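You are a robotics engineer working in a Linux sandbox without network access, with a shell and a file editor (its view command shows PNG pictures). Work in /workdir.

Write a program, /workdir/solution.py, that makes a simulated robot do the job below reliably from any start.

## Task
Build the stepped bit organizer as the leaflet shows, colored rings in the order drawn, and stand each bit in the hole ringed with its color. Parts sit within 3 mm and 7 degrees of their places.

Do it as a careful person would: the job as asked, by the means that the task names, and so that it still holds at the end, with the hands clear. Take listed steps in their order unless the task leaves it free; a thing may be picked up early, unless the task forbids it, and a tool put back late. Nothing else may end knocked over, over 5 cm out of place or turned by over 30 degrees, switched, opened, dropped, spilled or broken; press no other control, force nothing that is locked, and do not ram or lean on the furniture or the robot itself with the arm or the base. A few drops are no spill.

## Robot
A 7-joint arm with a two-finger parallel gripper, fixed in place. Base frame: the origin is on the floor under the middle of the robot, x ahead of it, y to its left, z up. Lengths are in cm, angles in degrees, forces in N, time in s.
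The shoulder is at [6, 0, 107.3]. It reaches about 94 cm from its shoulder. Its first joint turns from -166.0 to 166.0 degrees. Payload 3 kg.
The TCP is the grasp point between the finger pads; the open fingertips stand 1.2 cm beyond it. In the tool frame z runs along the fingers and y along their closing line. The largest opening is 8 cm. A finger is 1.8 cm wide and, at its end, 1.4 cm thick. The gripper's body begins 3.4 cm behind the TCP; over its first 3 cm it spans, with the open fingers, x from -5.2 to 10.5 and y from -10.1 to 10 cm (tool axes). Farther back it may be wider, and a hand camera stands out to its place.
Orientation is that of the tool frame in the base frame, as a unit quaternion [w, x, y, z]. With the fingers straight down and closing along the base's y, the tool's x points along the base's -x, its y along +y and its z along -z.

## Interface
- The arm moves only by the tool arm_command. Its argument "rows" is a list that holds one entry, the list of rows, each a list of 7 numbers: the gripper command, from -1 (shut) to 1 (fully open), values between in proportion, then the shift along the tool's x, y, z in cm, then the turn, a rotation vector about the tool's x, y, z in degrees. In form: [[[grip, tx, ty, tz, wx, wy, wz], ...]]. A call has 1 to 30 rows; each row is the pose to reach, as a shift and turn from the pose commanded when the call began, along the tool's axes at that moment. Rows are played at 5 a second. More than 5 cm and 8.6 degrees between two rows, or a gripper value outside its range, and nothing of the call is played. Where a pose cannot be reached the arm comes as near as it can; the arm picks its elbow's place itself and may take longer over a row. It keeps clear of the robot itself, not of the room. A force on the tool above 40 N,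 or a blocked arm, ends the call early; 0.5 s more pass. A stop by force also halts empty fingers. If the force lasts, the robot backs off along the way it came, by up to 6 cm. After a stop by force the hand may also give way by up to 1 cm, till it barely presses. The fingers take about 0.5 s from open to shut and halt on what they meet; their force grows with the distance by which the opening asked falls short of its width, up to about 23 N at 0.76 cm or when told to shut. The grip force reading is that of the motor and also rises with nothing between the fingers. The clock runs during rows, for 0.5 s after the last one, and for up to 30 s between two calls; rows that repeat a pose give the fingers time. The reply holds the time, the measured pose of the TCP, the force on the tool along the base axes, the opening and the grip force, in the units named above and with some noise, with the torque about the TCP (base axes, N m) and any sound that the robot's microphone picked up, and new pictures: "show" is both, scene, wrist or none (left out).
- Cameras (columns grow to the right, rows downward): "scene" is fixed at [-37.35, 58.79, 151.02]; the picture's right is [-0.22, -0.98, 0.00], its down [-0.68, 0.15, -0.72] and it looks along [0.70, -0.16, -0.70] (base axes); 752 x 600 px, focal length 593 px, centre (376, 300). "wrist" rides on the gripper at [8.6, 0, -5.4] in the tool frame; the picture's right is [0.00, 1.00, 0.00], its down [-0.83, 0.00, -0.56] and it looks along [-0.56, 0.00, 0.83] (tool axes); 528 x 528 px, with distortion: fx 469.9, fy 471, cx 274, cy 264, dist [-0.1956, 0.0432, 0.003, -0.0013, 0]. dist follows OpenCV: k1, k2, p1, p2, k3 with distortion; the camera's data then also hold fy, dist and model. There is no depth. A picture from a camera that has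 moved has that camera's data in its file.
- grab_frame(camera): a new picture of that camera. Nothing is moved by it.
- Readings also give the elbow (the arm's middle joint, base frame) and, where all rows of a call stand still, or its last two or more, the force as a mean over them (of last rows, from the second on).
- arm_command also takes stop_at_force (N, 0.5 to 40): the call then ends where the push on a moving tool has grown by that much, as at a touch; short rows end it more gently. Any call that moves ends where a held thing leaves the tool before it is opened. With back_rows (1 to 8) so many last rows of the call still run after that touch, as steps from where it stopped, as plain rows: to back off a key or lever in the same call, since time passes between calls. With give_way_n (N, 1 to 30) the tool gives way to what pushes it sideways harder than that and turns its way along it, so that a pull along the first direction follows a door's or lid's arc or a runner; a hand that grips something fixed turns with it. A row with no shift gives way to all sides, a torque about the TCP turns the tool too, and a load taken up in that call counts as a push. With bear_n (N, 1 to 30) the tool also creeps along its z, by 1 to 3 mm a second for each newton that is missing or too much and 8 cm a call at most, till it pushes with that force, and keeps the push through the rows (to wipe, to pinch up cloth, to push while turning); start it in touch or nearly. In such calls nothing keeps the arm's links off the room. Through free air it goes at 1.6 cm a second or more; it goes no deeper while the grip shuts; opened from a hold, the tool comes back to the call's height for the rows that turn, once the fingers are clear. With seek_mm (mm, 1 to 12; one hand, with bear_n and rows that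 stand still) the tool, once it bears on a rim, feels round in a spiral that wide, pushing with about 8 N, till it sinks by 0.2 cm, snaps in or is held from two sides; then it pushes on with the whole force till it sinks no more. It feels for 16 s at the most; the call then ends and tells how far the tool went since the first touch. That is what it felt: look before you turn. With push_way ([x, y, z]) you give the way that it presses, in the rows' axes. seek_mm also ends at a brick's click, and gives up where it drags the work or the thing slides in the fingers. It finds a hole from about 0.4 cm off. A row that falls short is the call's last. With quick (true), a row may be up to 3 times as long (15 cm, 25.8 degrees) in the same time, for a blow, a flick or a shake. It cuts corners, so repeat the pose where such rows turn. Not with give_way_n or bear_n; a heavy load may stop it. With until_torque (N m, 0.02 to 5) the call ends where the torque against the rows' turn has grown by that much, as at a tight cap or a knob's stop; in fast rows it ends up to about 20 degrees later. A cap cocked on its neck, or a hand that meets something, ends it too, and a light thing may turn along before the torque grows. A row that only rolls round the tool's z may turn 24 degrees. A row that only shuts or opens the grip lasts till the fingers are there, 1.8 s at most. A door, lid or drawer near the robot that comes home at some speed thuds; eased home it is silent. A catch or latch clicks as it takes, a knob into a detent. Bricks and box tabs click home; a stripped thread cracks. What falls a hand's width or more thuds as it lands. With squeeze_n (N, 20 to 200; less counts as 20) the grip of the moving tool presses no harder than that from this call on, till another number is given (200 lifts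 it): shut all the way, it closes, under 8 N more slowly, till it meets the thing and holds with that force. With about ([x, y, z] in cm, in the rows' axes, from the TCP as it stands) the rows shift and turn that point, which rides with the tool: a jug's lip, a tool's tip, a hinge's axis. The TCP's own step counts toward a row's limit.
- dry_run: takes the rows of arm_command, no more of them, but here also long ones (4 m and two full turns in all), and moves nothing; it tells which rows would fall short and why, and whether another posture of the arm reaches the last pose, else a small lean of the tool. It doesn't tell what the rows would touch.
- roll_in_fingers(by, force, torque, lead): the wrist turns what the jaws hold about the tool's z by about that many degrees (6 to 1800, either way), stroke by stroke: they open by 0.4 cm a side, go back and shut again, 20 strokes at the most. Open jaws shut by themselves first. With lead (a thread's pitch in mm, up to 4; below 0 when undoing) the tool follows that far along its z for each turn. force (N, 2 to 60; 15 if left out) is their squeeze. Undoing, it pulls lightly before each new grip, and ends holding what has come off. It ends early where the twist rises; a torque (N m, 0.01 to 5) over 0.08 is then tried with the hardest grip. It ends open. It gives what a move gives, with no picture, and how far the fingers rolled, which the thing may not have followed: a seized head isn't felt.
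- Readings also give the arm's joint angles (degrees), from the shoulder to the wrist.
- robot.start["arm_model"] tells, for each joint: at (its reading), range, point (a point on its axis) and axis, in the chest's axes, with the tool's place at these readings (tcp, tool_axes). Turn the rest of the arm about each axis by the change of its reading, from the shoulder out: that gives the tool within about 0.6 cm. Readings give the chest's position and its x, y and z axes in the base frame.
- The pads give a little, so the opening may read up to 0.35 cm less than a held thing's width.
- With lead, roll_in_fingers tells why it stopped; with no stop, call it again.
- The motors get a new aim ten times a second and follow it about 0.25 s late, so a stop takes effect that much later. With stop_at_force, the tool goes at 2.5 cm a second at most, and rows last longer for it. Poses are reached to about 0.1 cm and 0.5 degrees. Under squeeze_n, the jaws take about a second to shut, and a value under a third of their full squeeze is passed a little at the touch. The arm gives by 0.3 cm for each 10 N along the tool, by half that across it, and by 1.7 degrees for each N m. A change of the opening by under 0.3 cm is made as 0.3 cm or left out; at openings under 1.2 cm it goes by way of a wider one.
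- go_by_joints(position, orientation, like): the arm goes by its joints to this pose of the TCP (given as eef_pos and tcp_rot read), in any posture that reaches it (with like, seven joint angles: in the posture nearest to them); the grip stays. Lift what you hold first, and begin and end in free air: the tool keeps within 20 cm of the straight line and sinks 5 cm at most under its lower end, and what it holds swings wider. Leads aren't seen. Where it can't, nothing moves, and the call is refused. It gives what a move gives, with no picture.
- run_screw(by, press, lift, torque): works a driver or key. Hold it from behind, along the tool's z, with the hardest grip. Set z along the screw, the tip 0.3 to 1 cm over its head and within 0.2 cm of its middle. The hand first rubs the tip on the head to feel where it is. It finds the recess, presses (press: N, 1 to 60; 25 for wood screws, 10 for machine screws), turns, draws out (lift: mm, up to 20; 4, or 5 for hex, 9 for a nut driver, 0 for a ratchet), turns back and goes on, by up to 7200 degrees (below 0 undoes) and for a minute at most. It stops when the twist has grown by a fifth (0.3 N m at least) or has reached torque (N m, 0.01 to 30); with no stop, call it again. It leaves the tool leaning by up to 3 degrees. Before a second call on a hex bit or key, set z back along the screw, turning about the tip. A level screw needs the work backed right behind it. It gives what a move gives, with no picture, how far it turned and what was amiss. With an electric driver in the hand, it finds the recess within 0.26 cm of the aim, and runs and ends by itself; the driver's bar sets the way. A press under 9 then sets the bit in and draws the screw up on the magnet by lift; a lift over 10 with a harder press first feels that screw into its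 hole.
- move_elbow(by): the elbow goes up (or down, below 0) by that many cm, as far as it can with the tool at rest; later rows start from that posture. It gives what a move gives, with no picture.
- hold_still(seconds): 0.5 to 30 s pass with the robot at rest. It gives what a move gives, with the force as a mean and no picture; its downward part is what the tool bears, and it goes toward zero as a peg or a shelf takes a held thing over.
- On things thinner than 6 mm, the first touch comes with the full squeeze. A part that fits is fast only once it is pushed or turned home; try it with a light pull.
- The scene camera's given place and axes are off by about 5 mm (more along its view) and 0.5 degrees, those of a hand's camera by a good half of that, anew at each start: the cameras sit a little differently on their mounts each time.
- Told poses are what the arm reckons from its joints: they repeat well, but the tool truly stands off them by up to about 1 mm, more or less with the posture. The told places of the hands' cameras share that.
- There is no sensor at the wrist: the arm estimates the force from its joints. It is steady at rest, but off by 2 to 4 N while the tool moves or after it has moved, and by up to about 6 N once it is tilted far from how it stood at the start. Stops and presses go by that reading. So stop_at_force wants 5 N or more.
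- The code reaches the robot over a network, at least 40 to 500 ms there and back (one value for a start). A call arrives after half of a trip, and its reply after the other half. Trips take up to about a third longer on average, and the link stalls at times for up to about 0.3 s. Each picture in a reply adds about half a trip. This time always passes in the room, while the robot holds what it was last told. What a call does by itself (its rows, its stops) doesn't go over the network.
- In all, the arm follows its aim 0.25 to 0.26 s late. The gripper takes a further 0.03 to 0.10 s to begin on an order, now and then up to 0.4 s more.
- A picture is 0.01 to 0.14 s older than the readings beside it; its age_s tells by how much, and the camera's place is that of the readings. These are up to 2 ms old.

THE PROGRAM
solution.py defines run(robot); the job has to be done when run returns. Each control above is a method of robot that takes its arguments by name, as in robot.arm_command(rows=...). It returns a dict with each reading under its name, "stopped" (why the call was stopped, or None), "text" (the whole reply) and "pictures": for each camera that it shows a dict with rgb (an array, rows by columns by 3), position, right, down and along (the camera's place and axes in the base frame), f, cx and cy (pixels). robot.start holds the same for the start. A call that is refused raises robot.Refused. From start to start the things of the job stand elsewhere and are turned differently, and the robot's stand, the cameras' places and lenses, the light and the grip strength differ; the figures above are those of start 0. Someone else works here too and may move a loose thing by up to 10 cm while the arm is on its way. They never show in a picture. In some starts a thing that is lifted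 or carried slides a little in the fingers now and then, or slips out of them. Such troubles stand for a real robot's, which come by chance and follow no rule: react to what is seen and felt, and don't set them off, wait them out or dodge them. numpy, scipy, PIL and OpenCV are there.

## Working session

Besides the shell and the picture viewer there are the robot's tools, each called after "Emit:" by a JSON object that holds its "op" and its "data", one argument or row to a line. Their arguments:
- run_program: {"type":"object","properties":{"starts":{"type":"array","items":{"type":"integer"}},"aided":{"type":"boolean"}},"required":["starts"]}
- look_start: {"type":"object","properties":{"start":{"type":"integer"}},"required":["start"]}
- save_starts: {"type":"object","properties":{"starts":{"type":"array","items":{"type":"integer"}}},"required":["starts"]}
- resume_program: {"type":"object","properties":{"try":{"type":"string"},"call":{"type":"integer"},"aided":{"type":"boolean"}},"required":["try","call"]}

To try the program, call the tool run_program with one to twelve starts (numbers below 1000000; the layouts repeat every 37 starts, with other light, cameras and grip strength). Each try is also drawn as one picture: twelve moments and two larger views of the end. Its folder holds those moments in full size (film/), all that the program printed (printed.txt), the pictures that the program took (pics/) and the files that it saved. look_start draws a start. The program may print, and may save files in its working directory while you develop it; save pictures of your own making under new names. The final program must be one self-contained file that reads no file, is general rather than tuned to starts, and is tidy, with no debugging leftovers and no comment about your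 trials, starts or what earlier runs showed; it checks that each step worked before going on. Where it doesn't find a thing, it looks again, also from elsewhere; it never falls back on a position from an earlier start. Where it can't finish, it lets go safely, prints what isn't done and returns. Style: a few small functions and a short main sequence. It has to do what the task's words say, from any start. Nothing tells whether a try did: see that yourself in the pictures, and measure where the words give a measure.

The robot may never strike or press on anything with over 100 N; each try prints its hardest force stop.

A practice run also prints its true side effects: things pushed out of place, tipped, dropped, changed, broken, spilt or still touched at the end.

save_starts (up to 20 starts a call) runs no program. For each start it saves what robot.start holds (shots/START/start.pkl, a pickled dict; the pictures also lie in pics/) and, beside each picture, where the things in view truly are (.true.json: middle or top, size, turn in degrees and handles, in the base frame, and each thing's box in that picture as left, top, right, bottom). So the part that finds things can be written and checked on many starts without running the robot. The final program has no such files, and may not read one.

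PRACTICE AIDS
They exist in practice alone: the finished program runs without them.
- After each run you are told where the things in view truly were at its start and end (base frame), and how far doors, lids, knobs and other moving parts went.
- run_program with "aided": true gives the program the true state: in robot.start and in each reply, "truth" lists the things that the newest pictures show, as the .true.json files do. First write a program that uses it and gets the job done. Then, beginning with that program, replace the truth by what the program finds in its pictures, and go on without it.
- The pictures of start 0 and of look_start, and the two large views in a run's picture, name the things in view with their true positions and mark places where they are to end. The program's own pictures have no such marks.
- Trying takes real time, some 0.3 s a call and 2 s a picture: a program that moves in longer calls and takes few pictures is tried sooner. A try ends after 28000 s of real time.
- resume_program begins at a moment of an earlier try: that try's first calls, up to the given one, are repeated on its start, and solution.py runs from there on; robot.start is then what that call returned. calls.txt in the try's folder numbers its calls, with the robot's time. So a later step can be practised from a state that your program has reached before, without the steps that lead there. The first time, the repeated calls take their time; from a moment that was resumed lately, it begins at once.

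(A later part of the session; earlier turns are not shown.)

Emit:
{"op": "run_program", "data": {
  "starts": [171,172,173,174,175,176,177,178,179,180,181,182]
}}

```text
start 171: the program ran to its end; ended at 644 s after 353 calls; force stops 0; side effects: none; picture: runs/039_start171/film.png
truly, at the start (base frame, cm): stepped side middle [44.6, 52.4, 78.6], turned -45.0 degrees; stepped side middle [70.8, 26.2, 78.6], turned -45.0 degrees; pink cone stone middle [80.6, 19.8, 78.7], turned -45.0 degrees; green barrel stone middle [76.4, 8.5, 78.5], turned -45.0 degrees; orange bullet stone middle [81.0, 27.3, 78.7], turned -45.0 degrees; blue wheel stone middle [69.3, 15.6, 78.1], turned -45.0 degrees; grey cup stone middle [80.3, 12.4, 78.3], turned -45.0 degrees; five hole rail middle [36.1, 60.9, 76.5], turned 45.0 degrees; brown coarse drum middle [84.5, 23.7, 78.4], turned -45.0 degrees; black fine drum middle [73.2, 19.5, 78.3], turned -45.0 degrees; red flap sander middle [84.2, 16.3, 78.1], turned -45.0 degrees; purple abrasive buff middle [72.8, 12.1, 78.2], turned -45.0 degrees; four hole rail middle [23.8, 70.3, 75.9], turned -97.0 degrees; white felt bob middle [77.1, 23.4, 78.3], turned -45.0 degrees; yellow cotton mop middle [88.0, 20.2, 78.2], turned -45.0 degrees; teal rubber point middle [76.7, 15.9, 78.8], turned -45.0 degrees
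truly, at the end (base frame, cm): stepped side middle [51.5, 49.9, 80.4], turned -45.0 degrees; stepped side middle [68.3, 33.1, 80.4], turned -45.0 degrees; pink cone stone middle [50.4, 44.4, 81.8], turned -45.0 degrees; green barrel stone middle [53.5, 41.3, 81.6], turned -45.0 degrees; orange bullet stone middle [56.6, 38.1, 81.8], turned -45.0 degrees; blue wheel stone middle [59.8, 35.1, 81.1], turned -45.0 degrees; grey cup stone middle [62.9, 31.9, 81.4], turned -45.0 degrees; five hole rail middle [56.6, 38.2, 79.6], turned -45.0 degrees; brown coarse drum middle [54.4, 47.0, 83.9], turned -30.0 degrees; black fine drum middle [58.1, 43.3, 83.8], turned -45.0 degrees; red flap sander middle [61.8, 39.7, 83.6], turned -46.0 degrees; purple abrasive buff middle [65.5, 35.9, 83.7], turned -44.0 degrees; four hole rail middle [59.9, 41.5, 82.0], turned -45.0 degrees; white felt bob middle [58.7, 49.2, 86.1], turned -45.0 degrees; yellow cotton mop middle [63.2, 44.8, 86.0], turned -150.0 degrees; teal rubber point middle [67.7, 40.2, 86.7], turned -45.0 degrees
install yellow bit: the arm fell short
free_hand: the arm fell short
The organizer is built and filled.

start 172: the program ran to its end; ended at 545 s after 327 calls; force stops 0; side effects: none; picture: runs/039_start172/film.png
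truly, at the start (base frame, cm): stepped side middle [48.2, 48.9, 78.6], turned -45.0 degrees; stepped side middle [74.3, 22.7, 78.6], turned -45.0 degrees; pink cone stone middle [84.1, 16.3, 78.7], turned -45.0 degrees; green barrel stone middle [79.9, 5.0, 78.5], turned -45.0 degrees; orange bullet stone middle [84.5, 23.7, 78.7], turned -45.0 degrees; blue wheel stone middle [72.8, 12.1, 78.1], turned -45.0 degrees; grey cup stone middle [83.8, 8.9, 78.3], turned -45.0 degrees; five hole rail middle [39.7, 57.3, 76.5], turned 45.0 degrees; brown coarse drum middle [88.0, 20.2, 78.4], turned -45.0 degrees; black fine drum middle [76.7, 16.0, 78.3], turned -45.0 degrees; red flap sander middle [87.7, 12.8, 78.1], turned -45.0 degrees; purple abrasive buff middle [76.4, 8.5, 78.2], turned -45.0 degrees; four hole rail middle [41.2, 69.7, 76.5], turned 52.0 degrees; white felt bob middle [80.6, 19.8, 78.3], turned -45.0 degrees; yellow cotton mop middle [91.6, 16.7, 78.2], turned -45.0 degrees; teal rubber point middle [80.2, 12.4, 78.8], turned -45.0 degrees
truly, at the end (base frame, cm): stepped side middle [54.9, 46.3, 80.4], turned -45.0 degrees; stepped side middle [71.8, 29.5, 80.4], turned -45.0 degrees; pink cone stone middle [53.8, 40.7, 81.8], turned -45.0 degrees; green barrel stone middle [57.0, 37.7, 81.6], turned -45.0 degrees; orange bullet stone middle [60.1, 34.6, 81.8], turned -30.0 degrees; blue wheel stone middle [63.2, 31.5, 81.1], turned -45.0 degrees; grey cup stone middle [66.3, 28.4, 81.4], turned -45.0 degrees; five hole rail middle [60.1, 34.6, 79.6], turned -45.0 degrees; brown coarse drum middle [57.8, 43.4, 83.9], turned -90.0 degrees; black fine drum middle [61.5, 39.8, 83.8], turned -46.0 degrees; red flap sander middle [65.2, 36.1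, 83.6], turned -31.0 degrees; purple abrasive buff middle [68.8, 32.4, 83.7], turned -46.0 degrees; four hole rail middle [63.3, 37.9, 82.0], turned -45.0 degrees; white felt bob middle [62.1, 45.6, 86.1], turned -46.0 degrees; yellow cotton mop middle [66.6, 41.1, 86.0], turned -120.0 degrees; teal rubber point middle [71.1, 36.6, 86.7], turned -45.0 degrees
The organizer is built and filled.

start 173: the program ran to its end; ended at 669 s after 343 calls; force stops 0; side effects: none; picture: runs/039_start173/film.png
truly, at the start (base frame, cm): stepped side middle [34.0, 48.9, 78.6], turned -45.0 degrees; stepped side middle [60.2, 22.7, 78.6], turned -45.0 degrees; pink cone stone middle [70.0, 16.3, 78.7], turned -45.0 degrees; green barrel stone middle [65.8, 5.0, 78.5], turned -45.0 degrees; orange bullet stone middle [70.3, 23.7, 78.7], turned -45.0 degrees; blue wheel stone middle [58.7, 12.1, 78.1], turned -45.0 degrees; grey cup stone middle [69.6, 8.9, 78.3], turned -45.0 degrees; five hole rail middle [16.9, 70.4, 75.0], turned 30.0 degrees; brown coarse drum middle [73.9, 20.2, 78.4], turned -45.0 degrees; black fine drum middle [62.6, 16.0, 78.3], turned -45.0 degrees; red flap sander middle [73.5, 12.8, 78.1], turned -45.0 degrees; purple abrasive buff middle [62.2, 8.5, 78.2], turned -45.0 degrees; four hole rail middle [21.1, 61.8, 76.5], turned 45.0 degrees; white felt bob middle [66.5, 19.8, 78.3], turned -45.0 degrees; yellow cotton mop middle [77.4, 16.7, 78.2], turned -45.0 degrees; teal rubber point middle [66.1, 12.4, 78.8], turned -45.0 degrees
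truly, at the end (base frame, cm): stepped side middle [41.0, 46.5, 80.4], turned -45.0 degrees; stepped side middle [57.8, 29.6, 80.4], turned -45.0 degrees; pink cone stone middle [39.9, 41.0, 81.8], turned -45.0 degrees; green barrel stone middle [43.0, 37.9, 81.6], turned -45.0 degrees; orange bullet stone middle [46.1, 34.8, 81.8], turned -46.0 degrees; blue wheel stone middle [49.2, 31.7, 81.1], turned -46.0 degrees; grey cup stone middle [52.4, 28.5, 81.4], turned -45.0 degrees; five hole rail middle [46.1, 34.8, 79.6], turned -45.0 degrees; brown coarse drum middle [43.8, 43.6, 83.9], turned -45.0 degrees; black fine drum middle [47.5, 39.9, 83.8], turned -45.0 degrees; red flap sander middle [51.3, 36.2, 83.6], turned -45.0 degrees; purple abrasive buff middle [54.9, 32.5, 83.7], turned -45.0 degrees; four hole rail middle [49.4, 38.1, 82.0], turned -45.0 degrees; white felt bob middle [48.1, 45.8, 86.1], turned -45.0 degrees; yellow cotton mop middle [52.7, 41.3, 86.0], turned -45.0 degrees; teal rubber point middle [57.2, 36.7, 86.7], turned -45.0 degrees
The organizer is built and filled.

start 174: the program ran to its end; ended at 607 s after 334 calls; force stops 0; side effects: none; picture: runs/039_start174/film.png
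truly, at the start (base frame, cm): stepped side middle [34.0, 55.9, 78.6], turned -45.0 degrees; stepped side middle [60.2, 29.8, 78.6], turned -45.0 degrees; pink cone stone middle [70.0, 23.4, 78.7], turned -45.0 degrees; green barrel stone middle [65.8, 12.1, 78.5], turned -45.0 degrees; orange bullet stone middle [70.4, 30.8, 78.7], turned -45.0 degrees; blue wheel stone middle [58.7, 19.1, 78.1], turned -45.0 degrees; grey cup stone middle [69.7, 16.0, 78.3], turned -45.0 degrees; five hole rail middle [25.5, 64.4, 76.5], turned 45.0 degrees; brown coarse drum middle [73.9, 27.3, 78.4], turned -45.0 degrees; black fine drum middle [62.6, 23.0, 78.3], turned -45.0 degrees; red flap sander middle [73.5, 19.8, 78.1], turned -45.0 degrees; purple abrasive buff middle [62.2, 15.6, 78.2], turned -45.0 degrees; four hole rail middle [18.8, 77.0, 76.0], turned -101.0 degrees; white felt bob middle [66.5, 26.9, 78.3], turned -45.0 degrees; yellow cotton mop middle [77.4, 23.7, 78.2], turned -45.0 degrees; teal rubber point middle [66.1, 19.5, 78.8], turned -45.0 degrees
truly, at the end (base frame, cm): stepped side middle [40.9, 53.5, 80.4], turned -45.0 degrees; stepped side middle [57.7, 36.6, 80.4], turned -45.0 degrees; pink cone stone middle [39.8, 48.0, 81.8], turned -45.0 degrees; green barrel stone middle [42.8, 44.8, 81.6], turned -45.0 degrees; orange bullet stone middle [46.0, 41.7, 81.8], turned -45.0 degrees; blue wheel stone middle [49.1, 38.6, 81.1], turned -45.0 degrees; grey cup stone middle [52.2, 35.5, 81.4], turned -45.0 degrees; five hole rail middle [46.0, 41.8, 79.6], turned -45.0 degrees; brown coarse drum middle [43.7, 50.6, 83.9], turned -45.0 degrees; black fine drum middle [47.4, 46.9, 83.8], turned -45.0 degrees; red flap sander middle [51.1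, 43.2, 83.6], turned -45.0 degrees; purple abrasive buff middle [54.8, 39.6, 83.7], turned -45.0 degrees; four hole rail middle [49.3, 45.0, 82.0], turned -45.0 degrees; white felt bob middle [48.0, 52.7, 86.1], turned -45.0 degrees; yellow cotton mop middle [52.5, 48.3, 86.0], turned -45.0 degrees; teal rubber point middle [57.0, 43.7, 86.7], turned -45.0 degrees
The organizer is built and filled.

start 175: the program ran to its end; ended at 576 s after 331 calls; force stops 0; side effects: none; picture: runs/039_start175/film.png
truly, at the start (base frame, cm): stepped side middle [41.1, 48.9, 78.6], turned -45.0 degrees; stepped side middle [67.2, 22.7, 78.6], turned -45.0 degrees; pink cone stone middle [77.1, 16.3, 78.7], turned -45.0 degrees; green barrel stone middle [72.8, 5.0, 78.5], turned -45.0 degrees; orange bullet stone middle [77.4, 23.7, 78.7], turned -45.0 degrees; blue wheel stone middle [65.8, 12.1, 78.1], turned -45.0 degrees; grey cup stone middle [76.7, 8.9, 78.3], turned -45.0 degrees; five hole rail middle [32.6, 57.3, 76.5], turned 45.0 degrees; brown coarse drum middle [81.0, 20.2, 78.4], turned -45.0 degrees; black fine drum middle [69.7, 16.0, 78.3], turned -45.0 degrees; red flap sander middle [80.6, 12.8, 78.1], turned -45.0 degrees; purple abrasive buff middle [69.3, 8.5, 78.2], turned -45.0 degrees; four hole rail middle [24.3, 61.4, 76.5], turned -118.0 degrees; white felt bob middle [73.5, 19.8, 78.3], turned -45.0 degrees; yellow cotton mop middle [84.5, 16.7, 78.2], turned -45.0 degrees; teal rubber point middle [73.2, 12.4, 78.8], turned -45.0 degrees
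truly, at the end (base frame, cm): stepped side middle [47.9, 46.3, 80.4], turned -45.0 degrees; stepped side middle [64.7, 29.5, 80.4], turned -45.0 degrees; pink cone stone middle [46.8, 40.9, 81.8], turned -45.0 degrees; green barrel stone middle [49.9, 37.8, 81.6], turned -45.0 degrees; orange bullet stone middle [53.0, 34.7, 81.8], turned -45.0 degrees; blue wheel stone middle [56.1, 31.6, 81.1], turned -45.0 degrees; grey cup stone middle [59.2, 28.5, 81.4], turned -45.0 degrees; five hole rail middle [53.0, 34.7, 79.6], turned -45.0 degrees; brown coarse drum middle [50.9, 43.4, 83.9], turned -45.0 degrees; black fine drum middle [54.5, 39.7, 83.8], turned -45.0 degrees; red flap sander middle [58.2, 36.1, 83.6], turned -44.0 degrees; purple abrasive buff middle [61.9, 32.4, 83.7], turned -45.0 degrees; four hole rail middle [56.3, 37.9, 82.0], turned -45.0 degrees; white felt bob middle [55.0, 45.6, 86.1], turned -44.0 degrees; yellow cotton mop middle [59.6, 41.2, 86.0], turned -45.0 degrees; teal rubber point middle [64.0, 36.7, 86.7], turned -45.0 degrees
The organizer is built and filled.

start 176: the program ran to its end; ended at 744 s after 365 calls; force stops 0; side effects: none; picture: runs/039_start176/film.png
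truly, at the start (base frame, cm): stepped side middle [30.5, 52.4, 78.6], turned -45.0 degrees; stepped side middle [56.6, 26.2, 78.6], turned -45.0 degrees; pink cone stone middle [66.5, 19.8, 78.7], turned -45.0 degrees; green barrel stone middle [62.2, 8.5, 78.5], turned -45.0 degrees; orange bullet stone middle [66.8, 27.3, 78.7], turned -45.0 degrees; blue wheel stone middle [55.2, 15.6, 78.1], turned -45.0 degrees; grey cup stone middle [66.1, 12.4, 78.3], turned -45.0 degrees; five hole rail middle [22.0, 60.9, 76.5], turned 45.0 degrees; brown coarse drum middle [70.4, 23.7, 78.4], turned -45.0 degrees; black fine drum middle [59.0, 19.5, 78.3], turned -45.0 degrees; red flap sander middle [70.0, 16.3, 78.1], turned -45.0 degrees; purple abrasive buff middle [58.7, 12.1, 78.2], turned -45.0 degrees; four hole rail middle [15.1, 70.4, 75.0], turned 47.0 degrees; white felt bob middle [62.9, 23.4, 78.3], turned -45.0 degrees; yellow cotton mop middle [73.9, 20.2, 78.2], turned -45.0 degrees; teal rubber point middle [62.6, 15.9, 78.8], turned -45.0 degrees
truly, at the end (base frame, cm): stepped side middle [37.3, 49.8, 80.4], turned -45.0 degrees; stepped side middle [54.2, 33.1, 80.4], turned -45.0 degrees; pink cone stone middle [36.2, 44.4, 81.8], turned -45.0 degrees; green barrel stone middle [39.4, 41.3, 81.6], turned -45.0 degrees; orange bullet stone middle [42.5, 38.1, 81.8], turned -45.0 degrees; blue wheel stone middle [45.6, 35.1, 81.1], turned -45.0 degrees; grey cup stone middle [48.7, 31.9, 81.4], turned -45.0 degrees; five hole rail middle [42.5, 38.2, 79.6], turned -45.0 degrees; brown coarse drum middle [40.2, 46.9, 83.9], turned -45.0 degrees; black fine drum middle [43.8, 43.3, 83.8], turned -45.0 degrees; red flap sander middle [47.5,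 39.6, 83.6], turned -45.0 degrees; purple abrasive buff middle [51.3, 35.9, 83.7], turned -45.0 degrees; four hole rail middle [45.7, 41.5, 82.0], turned -45.0 degrees; white felt bob middle [44.3, 49.2, 86.1], turned -45.0 degrees; yellow cotton mop middle [48.9, 44.7, 86.0], turned -45.0 degrees; teal rubber point middle [53.5, 40.1, 86.7], turned -45.0 degrees
The organizer is built and filled.

start 177: the program ran to its end; ended at 600 s after 352 calls; force stops 0; side effects: none; picture: runs/039_start177/film.png
truly, at the start (base frame, cm): stepped side middle [41.1, 41.8, 78.6], turned -45.0 degrees; stepped side middle [67.2, 15.6, 78.6], turned -45.0 degrees; pink cone stone middle [77.1, 9.2, 78.7], turned -45.0 degrees; green barrel stone middle [72.8, -2.1, 78.5], turned -45.0 degrees; orange bullet stone middle [77.4, 16.7, 78.7], turned -45.0 degrees; blue wheel stone middle [65.8, 5.0, 78.1], turned -45.0 degrees; grey cup stone middle [76.7, 1.8, 78.3], turned -45.0 degrees; five hole rail middle [32.6, 50.3, 76.5], turned 45.0 degrees; brown coarse drum middle [81.0, 13.1, 78.4], turned -45.0 degrees; black fine drum middle [69.7, 8.9, 78.3], turned -45.0 degrees; red flap sander middle [80.6, 5.7, 78.1], turned -45.0 degrees; purple abrasive buff middle [69.3, 1.5, 78.2], turned -45.0 degrees; four hole rail middle [28.1, 54.7, 76.5], turned 45.0 degrees; white felt bob middle [73.5, 12.8, 78.3], turned -45.0 degrees; yellow cotton mop middle [84.5, 9.6, 78.2], turned -45.0 degrees; teal rubber point middle [73.2, 5.3, 78.8], turned -45.0 degrees
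truly, at the end (base frame, cm): stepped side middle [47.9, 39.2, 80.4], turned -45.0 degrees; stepped side middle [64.7, 22.4, 80.4], turned -45.0 degrees; pink cone stone middle [46.8, 33.8, 81.8], turned -45.0 degrees; green barrel stone middle [49.9, 30.6, 81.6], turned -45.0 degrees; orange bullet stone middle [53.0, 27.6, 81.8], turned -45.0 degrees; blue wheel stone middle [56.2, 24.5, 81.1], turned -45.0 degrees; grey cup stone middle [59.3, 21.4, 81.4], turned -45.0 degrees; five hole rail middle [53.0, 27.6, 79.6], turned -45.0 degrees; brown coarse drum middle [50.8, 36.4, 83.9], turned -46.0 degrees; black fine drum middle [54.4, 32.6, 83.8], turned -45.0 degrees; red flap sander middle [58.1, 29.0, 83.6], turned -44.0 degrees; purple abrasive buff middle [61.9, 25.3, 83.7], turned -45.0 degrees; four hole rail middle [56.3, 30.8, 82.0], turned -45.0 degrees; white felt bob middle [55.0, 38.6, 86.1], turned -45.0 degrees; yellow cotton mop middle [59.5, 34.1, 86.0], turned -45.0 degrees; teal rubber point middle [64.0, 29.6, 86.7], turned -45.0 degrees
install three hole rail: it is not where it was
The organizer is built and filled.

start 178: the program ran to its end; ended at 925 s after 421 calls; force stops 0; side effects: none; picture: runs/039_start178/film.png
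truly, at the start (base frame, cm): stepped side middle [41.1, 55.9, 78.6], turned -45.0 degrees; stepped side middle [67.2, 29.8, 78.6], turned -45.0 degrees; pink cone stone middle [77.1, 23.4, 78.7], turned -45.0 degrees; green barrel stone middle [72.8, 12.1, 78.5], turned -45.0 degrees; orange bullet stone middle [77.4, 30.8, 78.7], turned -45.0 degrees; blue wheel stone middle [65.8, 19.1, 78.1], turned -45.0 degrees; grey cup stone middle [76.7, 16.0, 78.3], turned -45.0 degrees; five hole rail middle [32.6, 64.4, 76.5], turned 45.0 degrees; brown coarse drum middle [81.0, 27.3, 78.4], turned -45.0 degrees; black fine drum middle [69.7, 23.0, 78.3], turned -45.0 degrees; red flap sander middle [80.6, 19.8, 78.1], turned -45.0 degrees; purple abrasive buff middle [69.3, 15.6, 78.2], turned -45.0 degrees; four hole rail middle [30.2, 78.5, 76.0], turned 59.0 degrees; white felt bob middle [73.5, 26.9, 78.3], turned -45.0 degrees; yellow cotton mop middle [84.5, 23.7, 78.2], turned -45.0 degrees; teal rubber point middle [73.2, 19.5, 78.8], turned -45.0 degrees
truly, at the end (base frame, cm): stepped side middle [48.0, 53.5, 80.4], turned -45.0 degrees; stepped side middle [64.8, 36.6, 80.4], turned -45.0 degrees; pink cone stone middle [65.7, 33.6, 77.5], turned 28.0 degrees; green barrel stone middle [50.0, 44.9, 81.6], turned -45.0 degrees; orange bullet stone middle [53.1, 41.7, 81.8], turned -45.0 degrees; blue wheel stone middle [56.2, 38.7, 81.1], turned -46.0 degrees; grey cup stone middle [59.3, 35.6, 81.4], turned -45.0 degrees; five hole rail middle [53.1, 41.8, 79.6], turned -45.0 degrees; brown coarse drum middle [50.9, 50.6, 83.9], turned -45.0 degrees; black fine drum middle [54.6, 46.9, 83.8], turned -45.0 degrees; red flap sander middle [58.3,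 43.2, 83.6], turned -45.0 degrees; purple abrasive buff middle [61.9, 39.6, 83.7], turned -46.0 degrees; four hole rail middle [56.4, 45.1, 82.0], turned -45.0 degrees; white felt bob middle [55.2, 52.9, 86.1], turned -45.0 degrees; yellow cotton mop middle [59.7, 48.3, 86.0], turned -33.0 degrees; teal rubber point middle [64.2, 43.8, 86.7], turned -46.0 degrees
install five hole rail: stopped in row 5: the held thing left the tool; the commanded pose is now the measured one
install four hole rail: stopped in row 6: the held thing left the tool; the commanded pose is now the measured one
install pink bit: stopped in row 12: the held thing left the tool; the commanded pose is now the measured one
install pink bit: no grip reaches it
install pink bit: no grip reaches it
make_room pink bit: no bit can be moved out of its way
install pink bit: no grip reaches it
install pink bit: no grip reaches it
make_room pink bit: no bit can be moved out of its way
Not done: pink bit

start 179: the program ran to its end; ended at 613 s after 332 calls; force stops 0; side effects: none; picture: runs/039_start179/film.png
truly, at the start (base frame, cm): stepped side middle [37.5, 59.5, 78.6], turned -45.0 degrees; stepped side middle [63.7, 33.3, 78.6], turned -45.0 degrees; pink cone stone middle [73.5, 26.9, 78.7], turned -45.0 degrees; green barrel stone middle [69.3, 15.6, 78.5], turned -45.0 degrees; orange bullet stone middle [73.9, 34.3, 78.7], turned -45.0 degrees; blue wheel stone middle [62.2, 22.7, 78.1], turned -45.0 degrees; grey cup stone middle [73.2, 19.5, 78.3], turned -45.0 degrees; five hole rail middle [29.1, 68.0, 76.5], turned 45.0 degrees; brown coarse drum middle [77.4, 30.8, 78.4], turned -45.0 degrees; black fine drum middle [66.1, 26.6, 78.3], turned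 -45.0 degrees; red flap sander middle [77.1, 23.4, 78.1], turned -45.0 degrees; purple abrasive buff middle [65.8, 19.1, 78.2], turned -45.0 degrees; four hole rail middle [24.6, 72.4, 76.5], turned 45.0 degrees; white felt bob middle [70.0, 30.4, 78.3], turned -45.0 degrees; yellow cotton mop middle [81.0, 27.3, 78.2], turned -45.0 degrees; teal rubber point middle [69.6, 23.0, 78.8], turned -45.0 degrees
truly, at the end (base frame, cm): stepped side middle [44.3, 56.8, 80.4], turned -45.0 degrees; stepped side middle [61.2, 40.1, 80.4], turned -45.0 degrees; pink cone stone middle [43.4, 51.3, 81.8], turned -44.0 degrees; green barrel stone middle [46.4, 48.3, 81.6], turned -44.0 degrees; orange bullet stone middle [49.5, 45.2, 81.8], turned -44.0 degrees; blue wheel stone middle [52.6, 42.1, 81.1], turned -44.0 degrees; grey cup stone middle [55.8, 38.9, 81.4], turned -45.0 degrees; five hole rail middle [49.5, 45.2, 79.6], turned -45.0 degrees; brown coarse drum middle [47.2, 53.9, 83.9], turned -45.0 degrees; black fine drum middle [50.9, 50.3, 83.8], turned -45.0 degrees; red flap sander middle [54.5, 46.6, 83.6], turned -45.0 degrees; purple abrasive buff middle [58.3, 43.0, 83.7], turned -45.0 degrees; four hole rail middle [52.8, 48.4, 82.0], turned -45.0 degrees; white felt bob middle [51.4, 56.2, 86.1], turned -45.0 degrees; yellow cotton mop middle [56.1, 51.8, 86.0], turned -45.0 degrees; teal rubber point middle [60.4, 47.2, 86.7], turned -45.0 degrees
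The organizer is built and filled.

start 180: the program ran to its end; ended at 682 s after 361 calls; force stops 0; side effects: none; picture: runs/039_start180/film.png
truly, at the start (base frame, cm): stepped side middle [48.2, 48.9, 78.6], turned -45.0 degrees; stepped side middle [74.3, 22.7, 78.6], turned -45.0 degrees; pink cone stone middle [84.1, 16.3, 78.7], turned -45.0 degrees; green barrel stone middle [79.9, 5.0, 78.5], turned -45.0 degrees; orange bullet stone middle [84.5, 23.7, 78.7], turned -45.0 degrees; blue wheel stone middle [72.8, 12.1, 78.1], turned -45.0 degrees; grey cup stone middle [83.8, 8.9, 78.3], turned -45.0 degrees; five hole rail middle [39.7, 57.3, 76.5], turned 45.0 degrees; brown coarse drum middle [88.0, 20.2, 78.4], turned -45.0 degrees; black fine drum middle [76.7, 16.0, 78.3], turned -45.0 degrees; red flap sander middle [87.7, 12.8, 78.1], turned -45.0 degrees; purple abrasive buff middle [76.4, 8.5, 78.2], turned -45.0 degrees; four hole rail middle [35.7, 70.8, 75.6], turned -133.0 degrees; white felt bob middle [80.6, 19.8, 78.3], turned -45.0 degrees; yellow cotton mop middle [91.6, 16.7, 78.2], turned -45.0 degrees; teal rubber point middle [80.2, 12.4, 78.8], turned -45.0 degrees
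truly, at the end (base frame, cm): stepped side middle [55.0, 46.3, 80.4], turned -45.0 degrees; stepped side middle [71.8, 29.5, 80.4], turned -45.0 degrees; pink cone stone middle [53.9, 40.9, 81.8], turned -45.0 degrees; green barrel stone middle [57.0, 37.8, 81.6], turned -45.0 degrees; orange bullet stone middle [60.1, 34.6, 81.8], turned -30.0 degrees; blue wheel stone middle [63.3, 31.5, 81.1], turned -44.0 degrees; grey cup stone middle [66.4, 28.4, 81.4], turned -45.0 degrees; five hole rail middle [60.1, 34.6, 79.6], turned -45.0 degrees; brown coarse drum middle [57.8, 43.4, 83.9], turned -90.0 degrees; black fine drum middle [61.5, 39.7, 83.8], turned -45.0 degrees; red flap sander middle [65.2, 36.1, 83.6], turned -30.0 degrees; purple abrasive buff middle [68.9, 32.4, 83.7], turned -45.0 degrees; four hole rail middle [63.4, 37.9, 82.0], turned -45.0 degrees; white felt bob middle [62.1, 45.6, 86.1], turned -45.0 degrees; yellow cotton mop middle [66.6, 41.2, 86.0], turned -120.0 degrees; teal rubber point middle [71.2, 36.8, 86.7], turned -45.0 degrees
The organizer is built and filled.

start 181: the program ran to its end; ended at 544 s after 330 calls; force stops 0; side effects: none; picture: runs/039_start181/film.png
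truly, at the start (base frame, cm): stepped side middle [41.1, 55.9, 78.6], turned -45.0 degrees; stepped side middle [67.2, 29.8, 78.6], turned -45.0 degrees; pink cone stone middle [77.1, 23.4, 78.7], turned -45.0 degrees; green barrel stone middle [72.8, 12.1, 78.5], turned -45.0 degrees; orange bullet stone middle [77.4, 30.8, 78.7], turned -45.0 degrees; blue wheel stone middle [65.8, 19.1, 78.1], turned -45.0 degrees; grey cup stone middle [76.7, 16.0, 78.3], turned -45.0 degrees; five hole rail middle [32.6, 64.4, 76.5], turned 45.0 degrees; brown coarse drum middle [81.0, 27.3, 78.4], turned -45.0 degrees; black fine drum middle [69.7, 23.0, 78.3], turned -45.0 degrees; red flap sander middle [80.6, 19.8, 78.1], turned -45.0 degrees; purple abrasive buff middle [69.3, 15.6, 78.2], turned -45.0 degrees; four hole rail middle [27.3, 78.0, 76.0], turned -108.0 degrees; white felt bob middle [73.5, 26.9, 78.3], turned -45.0 degrees; yellow cotton mop middle [84.5, 23.7, 78.2], turned -45.0 degrees; teal rubber point middle [73.2, 19.5, 78.8], turned -45.0 degrees
truly, at the end (base frame, cm): stepped side middle [47.9, 53.4, 80.4], turned -45.0 degrees; stepped side middle [64.7, 36.6, 80.4], turned -45.0 degrees; pink cone stone middle [46.8, 48.0, 81.8], turned -45.0 degrees; green barrel stone middle [49.9, 44.8, 81.6], turned -45.0 degrees; orange bullet stone middle [53.0, 41.7, 81.8], turned -45.0 degrees; blue wheel stone middle [56.0, 38.6, 81.1], turned -45.0 degrees; grey cup stone middle [59.2, 35.5, 81.4], turned -46.0 degrees; five hole rail middle [53.0, 41.7, 79.6], turned -45.0 degrees; brown coarse drum middle [50.7, 50.5, 83.9], turned -46.0 degrees; black fine drum middle [54.5, 46.8, 83.8], turned -45.0 degrees; red flap sander middle [58.1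, 43.1, 83.6], turned -46.0 degrees; purple abrasive buff middle [61.8, 39.4, 83.7], turned -45.0 degrees; four hole rail middle [56.3, 44.9, 82.0], turned -45.0 degrees; white felt bob middle [55.0, 52.7, 86.1], turned -45.0 degrees; yellow cotton mop middle [59.6, 48.2, 86.0], turned -32.0 degrees; teal rubber point middle [64.1, 43.7, 86.7], turned -45.0 degrees
The organizer is built and filled.

start 182: the program ran to its end; ended at 561 s after 333 calls; force stops 0; side effects: none; picture: runs/039_start182/film.png
truly, at the start (base frame, cm): stepped side middle [41.1, 48.9, 78.6], turned -45.0 degrees; stepped side middle [67.2, 22.7, 78.6], turned -45.0 degrees; pink cone stone middle [77.1, 16.3, 78.7], turned -45.0 degrees; green barrel stone middle [72.8, 5.0, 78.5], turned -45.0 degrees; orange bullet stone middle [77.4, 23.7, 78.7], turned -45.0 degrees; blue wheel stone middle [65.8, 12.1, 78.1], turned -45.0 degrees; grey cup stone middle [76.7, 8.9, 78.3], turned -45.0 degrees; five hole rail middle [32.6, 57.3, 76.5], turned 45.0 degrees; brown coarse drum middle [81.0, 20.2, 78.4], turned -45.0 degrees; black fine drum middle [69.6, 16.0, 78.3], turned -45.0 degrees; red flap sander middle [80.6, 12.8, 78.1], turned -45.0 degrees; purple abrasive buff middle [69.3, 8.5, 78.2], turned -45.0 degrees; four hole rail middle [25.5, 70.1, 76.1], turned -87.0 degrees; white felt bob middle [73.5, 19.8, 78.3], turned -45.0 degrees; yellow cotton mop middle [84.5, 16.7, 78.2], turned -45.0 degrees; teal rubber point middle [73.2, 12.4, 78.8], turned -45.0 degrees
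truly, at the end (base frame, cm): stepped side middle [47.9, 46.3, 80.4], turned -45.0 degrees; stepped side middle [64.9, 29.6, 80.4], turned -45.0 degrees; pink cone stone middle [46.9, 40.9, 81.8], turned -45.0 degrees; green barrel stone middle [50.0, 37.7, 81.6], turned -45.0 degrees; orange bullet stone middle [53.2, 34.6, 81.8], turned -46.0 degrees; blue wheel stone middle [56.3, 31.6, 81.1], turned -45.0 degrees; grey cup stone middle [59.4, 28.5, 81.4], turned -45.0 degrees; five hole rail middle [53.2, 34.7, 79.6], turned -45.0 degrees; brown coarse drum middle [50.9, 43.4, 83.9], turned -45.0 degrees; black fine drum middle [54.5, 39.8, 83.8], turned -45.0 degrees; red flap sander middle [58.2, 36.1, 83.6], turned -45.0 degrees; purple abrasive buff middle [62.0, 32.5, 83.7], turned -44.0 degrees; four hole rail middle [56.4, 37.9, 82.0], turned -45.0 degrees; white felt bob middle [55.1, 45.8, 86.1], turned -45.0 degrees; yellow cotton mop middle [59.6, 41.2, 86.0], turned -44.0 degrees; teal rubber point middle [64.2, 36.7, 86.7], turned -45.0 degrees
The organizer is built and filled.
```

View /workdir/runs/039_start178/film.png

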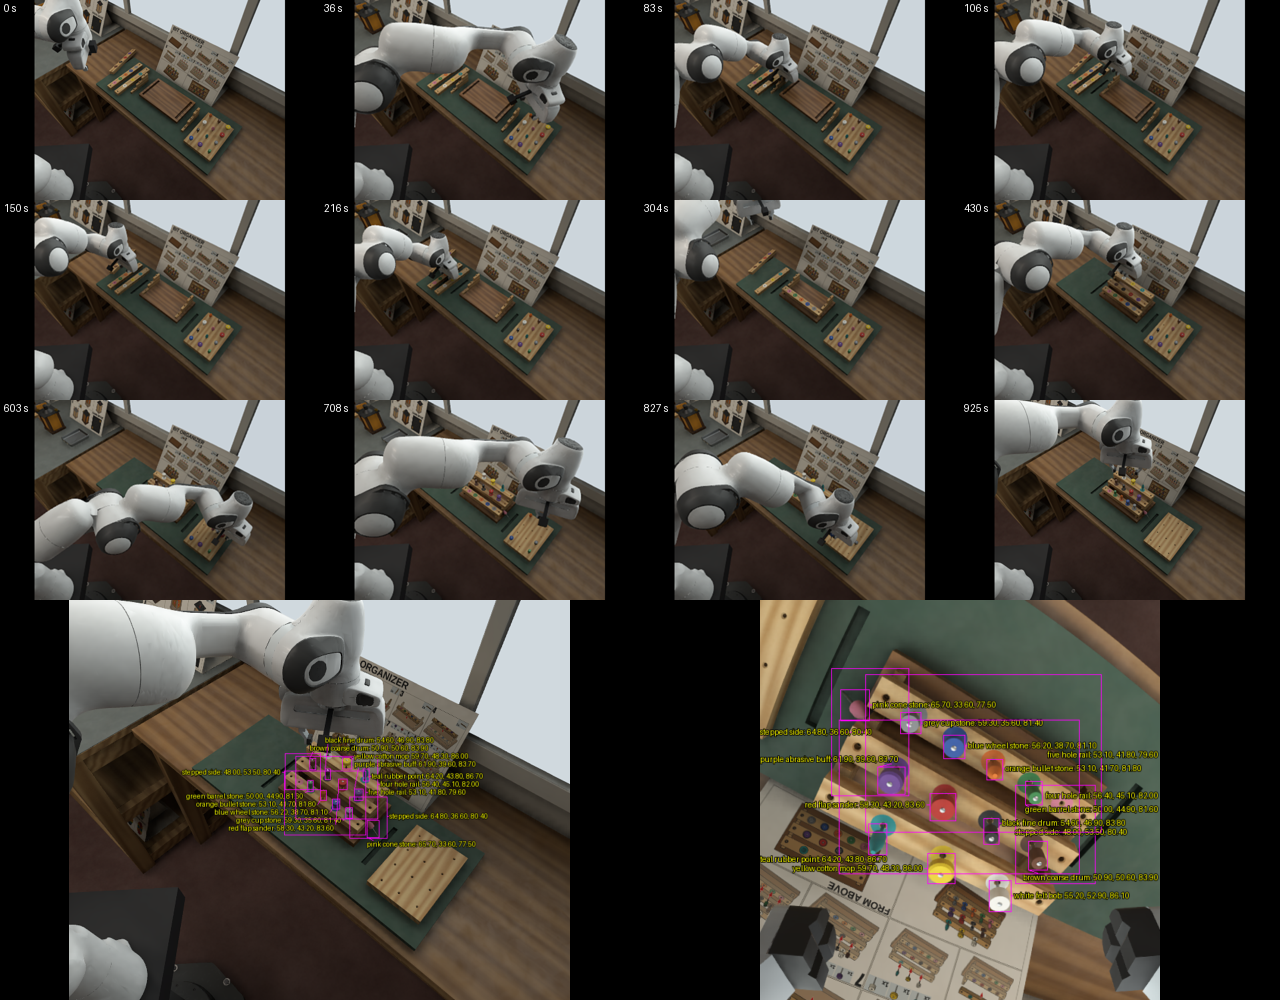

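```bash
cd /workdir && cp solution.py tmp/solution_039.py && cp -r src tmp/src_v9 && ls runs/039_start178 runs/039_start178/pics | tail -30 && tail -75 runs/039_start178/calls.txt | cut -c1-220
```

```text
437_wrist.json
437_wrist.png
442_wrist.json
442_wrist.png
445_wrist.json
445_wrist.png
448_wrist.json
448_wrist.png
454_wrist.json
454_wrist.png
457_wrist.json
457_wrist.png
459_wrist.json
459_wrist.png
462_wrist.json
462_wrist.png
463_wrist.json
463_wrist.png
464_wrist.json
464_wrist.png
467_wrist.json
467_wrist.png
470_wrist.json
470_wrist.png
471_wrist.json
471_wrist.png
472_wrist.json
472_wrist.png
474_wrist.json
474_wrist.png
347 752.0 s arm_command
348 754.2 s arm_command
349 755.5 s arm_command
350 760.9 s arm_command
351 762.3 s arm_command
352 764.8 s arm_command
353 770.1 s arm_command
354 772.1 s arm_command
355 773.5 s arm_command
356 775.5 s arm_command
357 777.5 s arm_command
358 778.8 s arm_command
359 779.7 s dry_run
360 783.3 s arm_command
361 784.6 s arm_command
362 785.6 s dry_run
363 787.3 s arm_command
364 789.9 s arm_command
365 791.7 s arm_command
366 793.9 s arm_command
367 795.2 s arm_command
368 800.9 s arm_command
369 802.3 s arm_command
370 805.6 s arm_command
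371 806.9 s arm_command
372 808.8 s arm_command
373 810.7 s arm_command
374 812.0 s arm_command
375 813.0 s dry_run
376 816.2 s arm_command
377 817.5 s arm_command
378 818.4 s dry_run
379 820.2 s arm_command
380 823.0 s arm_command
381 825.0 s arm_command
382 827.2 s arm_command
383 828.6 s arm_command
384 832.5 s arm_command
385 833.8 s arm_command
386 835.6 s arm_command
387 837.4 s arm_command
388 842.6 s arm_command
389 844.7 s arm_command
390 846.0 s arm_command
391 848.0 s arm_command
392 850.0 s arm_command
393 851.3 s arm_command
394 852.2 s dry_run
395 855.6 s arm_command
396 857.0 s arm_command
397 857.9 s dry_run
398 859.6 s arm_command
399 862.2 s arm_command
400 864.1 s arm_command
401 866.3 s arm_command
402 867.6 s arm_command
403 871.9 s arm_command
404 873.3 s arm_command
405 876.5 s arm_command
406 877.9 s arm_command
407 879.9 s arm_command
408 881.9 s arm_command
409 883.2 s arm_command
410 890.9 s arm_command
411 892.5 s arm_command
412 893.2 s dry_run
413 896.5 s arm_command
414 897.9 s arm_command
415 898.6 s dry_run
416 902.3 s arm_command
417 903.7 s arm_command
418 914.4 s arm_command
419 921.6 s arm_command
420 923.2 s arm_command
421 924.6 s arm_command
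```

```bash
cd /workdir && cat sheet.py plain.py && ls runs/039_start178/pics/*wrist.png | wc -l && awk '{print $1,$2,$4}' runs/039_start178/calls.txt | sed -n 290,347p | tr '\n' ';' && ls runs/039_start178/pics/*wrist.png | tail -45 | xargs -n1 basename | tr '\n' ' '
```

```text
import cv2,glob,numpy as np,sys
run,a,b=sys.argv[1],int(sys.argv[2]),int(sys.argv[3]); size=int(sys.argv[4]) if len(sys.argv)>4 else 264
fs=[f for f in glob.glob(f'runs/{run}/pics/*wrist.png') if a<=int(f.split('/')[-1].split('_')[0])<=b]
fs.sort(key=lambda f:int(f.split('/')[-1].split('_')[0])); n=1584//size
M=np.zeros((-(-len(fs)//n)*size,n*size,3),np.uint8)
for i,f in enumerate(fs):
    im=cv2.resize(cv2.imread(f),(size,size),interpolation=cv2.INTER_AREA); im=(255*(im/255)**0.75).astype(np.uint8); cv2.putText(im,f.split('/')[-1].split('_')[0],(4,16),0,0.5,(0,255,255))
    M[size*(i//n):size*(i//n+1),size*(i%n):size*(i%n+1)]=im
cv2.imwrite('tmp/m.png',M); print(len(fs))
"""Views from a plain run's saved pictures (told mount)."""
from dbg import *
def pv(run,n,gap=1.2,mount=CAMERA_MOUNT):
    f=f'runs/{run}/pics/{n:03d}_wrist'; d=json.load(open(f+'.json')); d['rgb']=cv2.imread(f+'.png')[...,::-1].copy()
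    v=View(d); hand=v.pose@inv(CAMERA_MOUNT); return v.mount_on(hand[:3,3],mount,gap)
def numbers(run): return sorted(int(f.split('/')[-1].split('_')[0]) for f in glob.glob(f'runs/{run}/pics/*wrist.png'))
def calibrated(run,start):
    """Job with station and mount from the run's first five pictures."""
    from t_search import FR
    j=Job(FR(start%37)); ns=[n for n in numbers(run) if n>0][:5]
    rough=spot_station(View(j.arm.robot.start['pictures']['scene'])); j.set_station(rough)
    v0=pv(run,ns[0],8); pose,s=fit(BASE,rough,[v0],(1.5,1.5,0.4,0.3,0.3,1.5)); j.set_station(pose)
    it=iter(ns[1:]); j.look_at=lambda *a,**k: pv(run,next(it),8)
    calibrate(j,v0); return j
129
290 626.9 dry_run;291 630.1 arm_command;292 631.5 arm_command;293 632.4 dry_run;294 634.1 arm_command;295 636.9 arm_command;296 638.8 arm_command;297 641.0 arm_command;298 642.4 arm_command;299 646.7 arm_command;300 648.0 arm_command;301 650.4 arm_command;302 655.6 arm_command;303 657.7 arm_command;304 659.1 arm_command;305 661.0 arm_command;306 662.9 arm_command;307 664.3 arm_command;308 665.2 dry_run;309 668.0 arm_command;310 669.3 arm_command;311 670.2 dry_run;312 672.0 arm_command;313 674.5 arm_command;314 676.2 arm_command;315 678.4 arm_command;316 679.8 arm_command;317 683.7 arm_command;318 685.0 arm_command;319 685.7 dry_run;320 688.7 arm_command;321 690.0 arm_command;322 690.7 dry_run;323 694.5 arm_command;324 695.9 arm_command;325 697.6 dry_run;326 701.2 arm_command;327 702.5 arm_command;328 703.2 dry_run;329 706.4 arm_command;330 707.7 arm_command;331 708.8 dry_run;332 712.9 arm_command;333 714.3 arm_command;334 715.0 dry_run;335 718.1 arm_command;336 719.5 arm_command;337 720.2 dry_run;338 723.4 arm_command;339 724.7 arm_command;340 738.8 arm_command;341 739.5 dry_run;342 743.5 arm_command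;343 744.9 arm_command;344 745.8 dry_run;345 747.5 arm_command;346 750.1 arm_command;347 752.0 arm_command;332_wrist.png 335_wrist.png 338_wrist.png 345_wrist.png 347_wrist.png 351_wrist.png 354_wrist.png 357_wrist.png 364_wrist.png 366_wrist.png 369_wrist.png 372_wrist.png 375_wrist.png 378_wrist.png 382_wrist.png 385_wrist.png 388_wrist.png 389_wrist.png 392_wrist.png 399_wrist.png 401_wrist.png 405_wrist.png 408_wrist.png 411_wrist.png 418_wrist.png 420_wrist.png 422_wrist.png 425_wrist.png 428_wrist.png 435_wrist.png 437_wrist.png 442_wrist.png 445_wrist.png 448_wrist.png 454_wrist.png 457_wrist.png 459_wrist.png 462_wrist.png 463_wrist.png 464_wrist.png 467_wrist.png 470_wrist.png 471_wrist.png 472_wrist.png 474_wrist.png 
```

```bash
cd /workdir && python3 sheet.py 039_start178 354 389 396
```

```text
12
```

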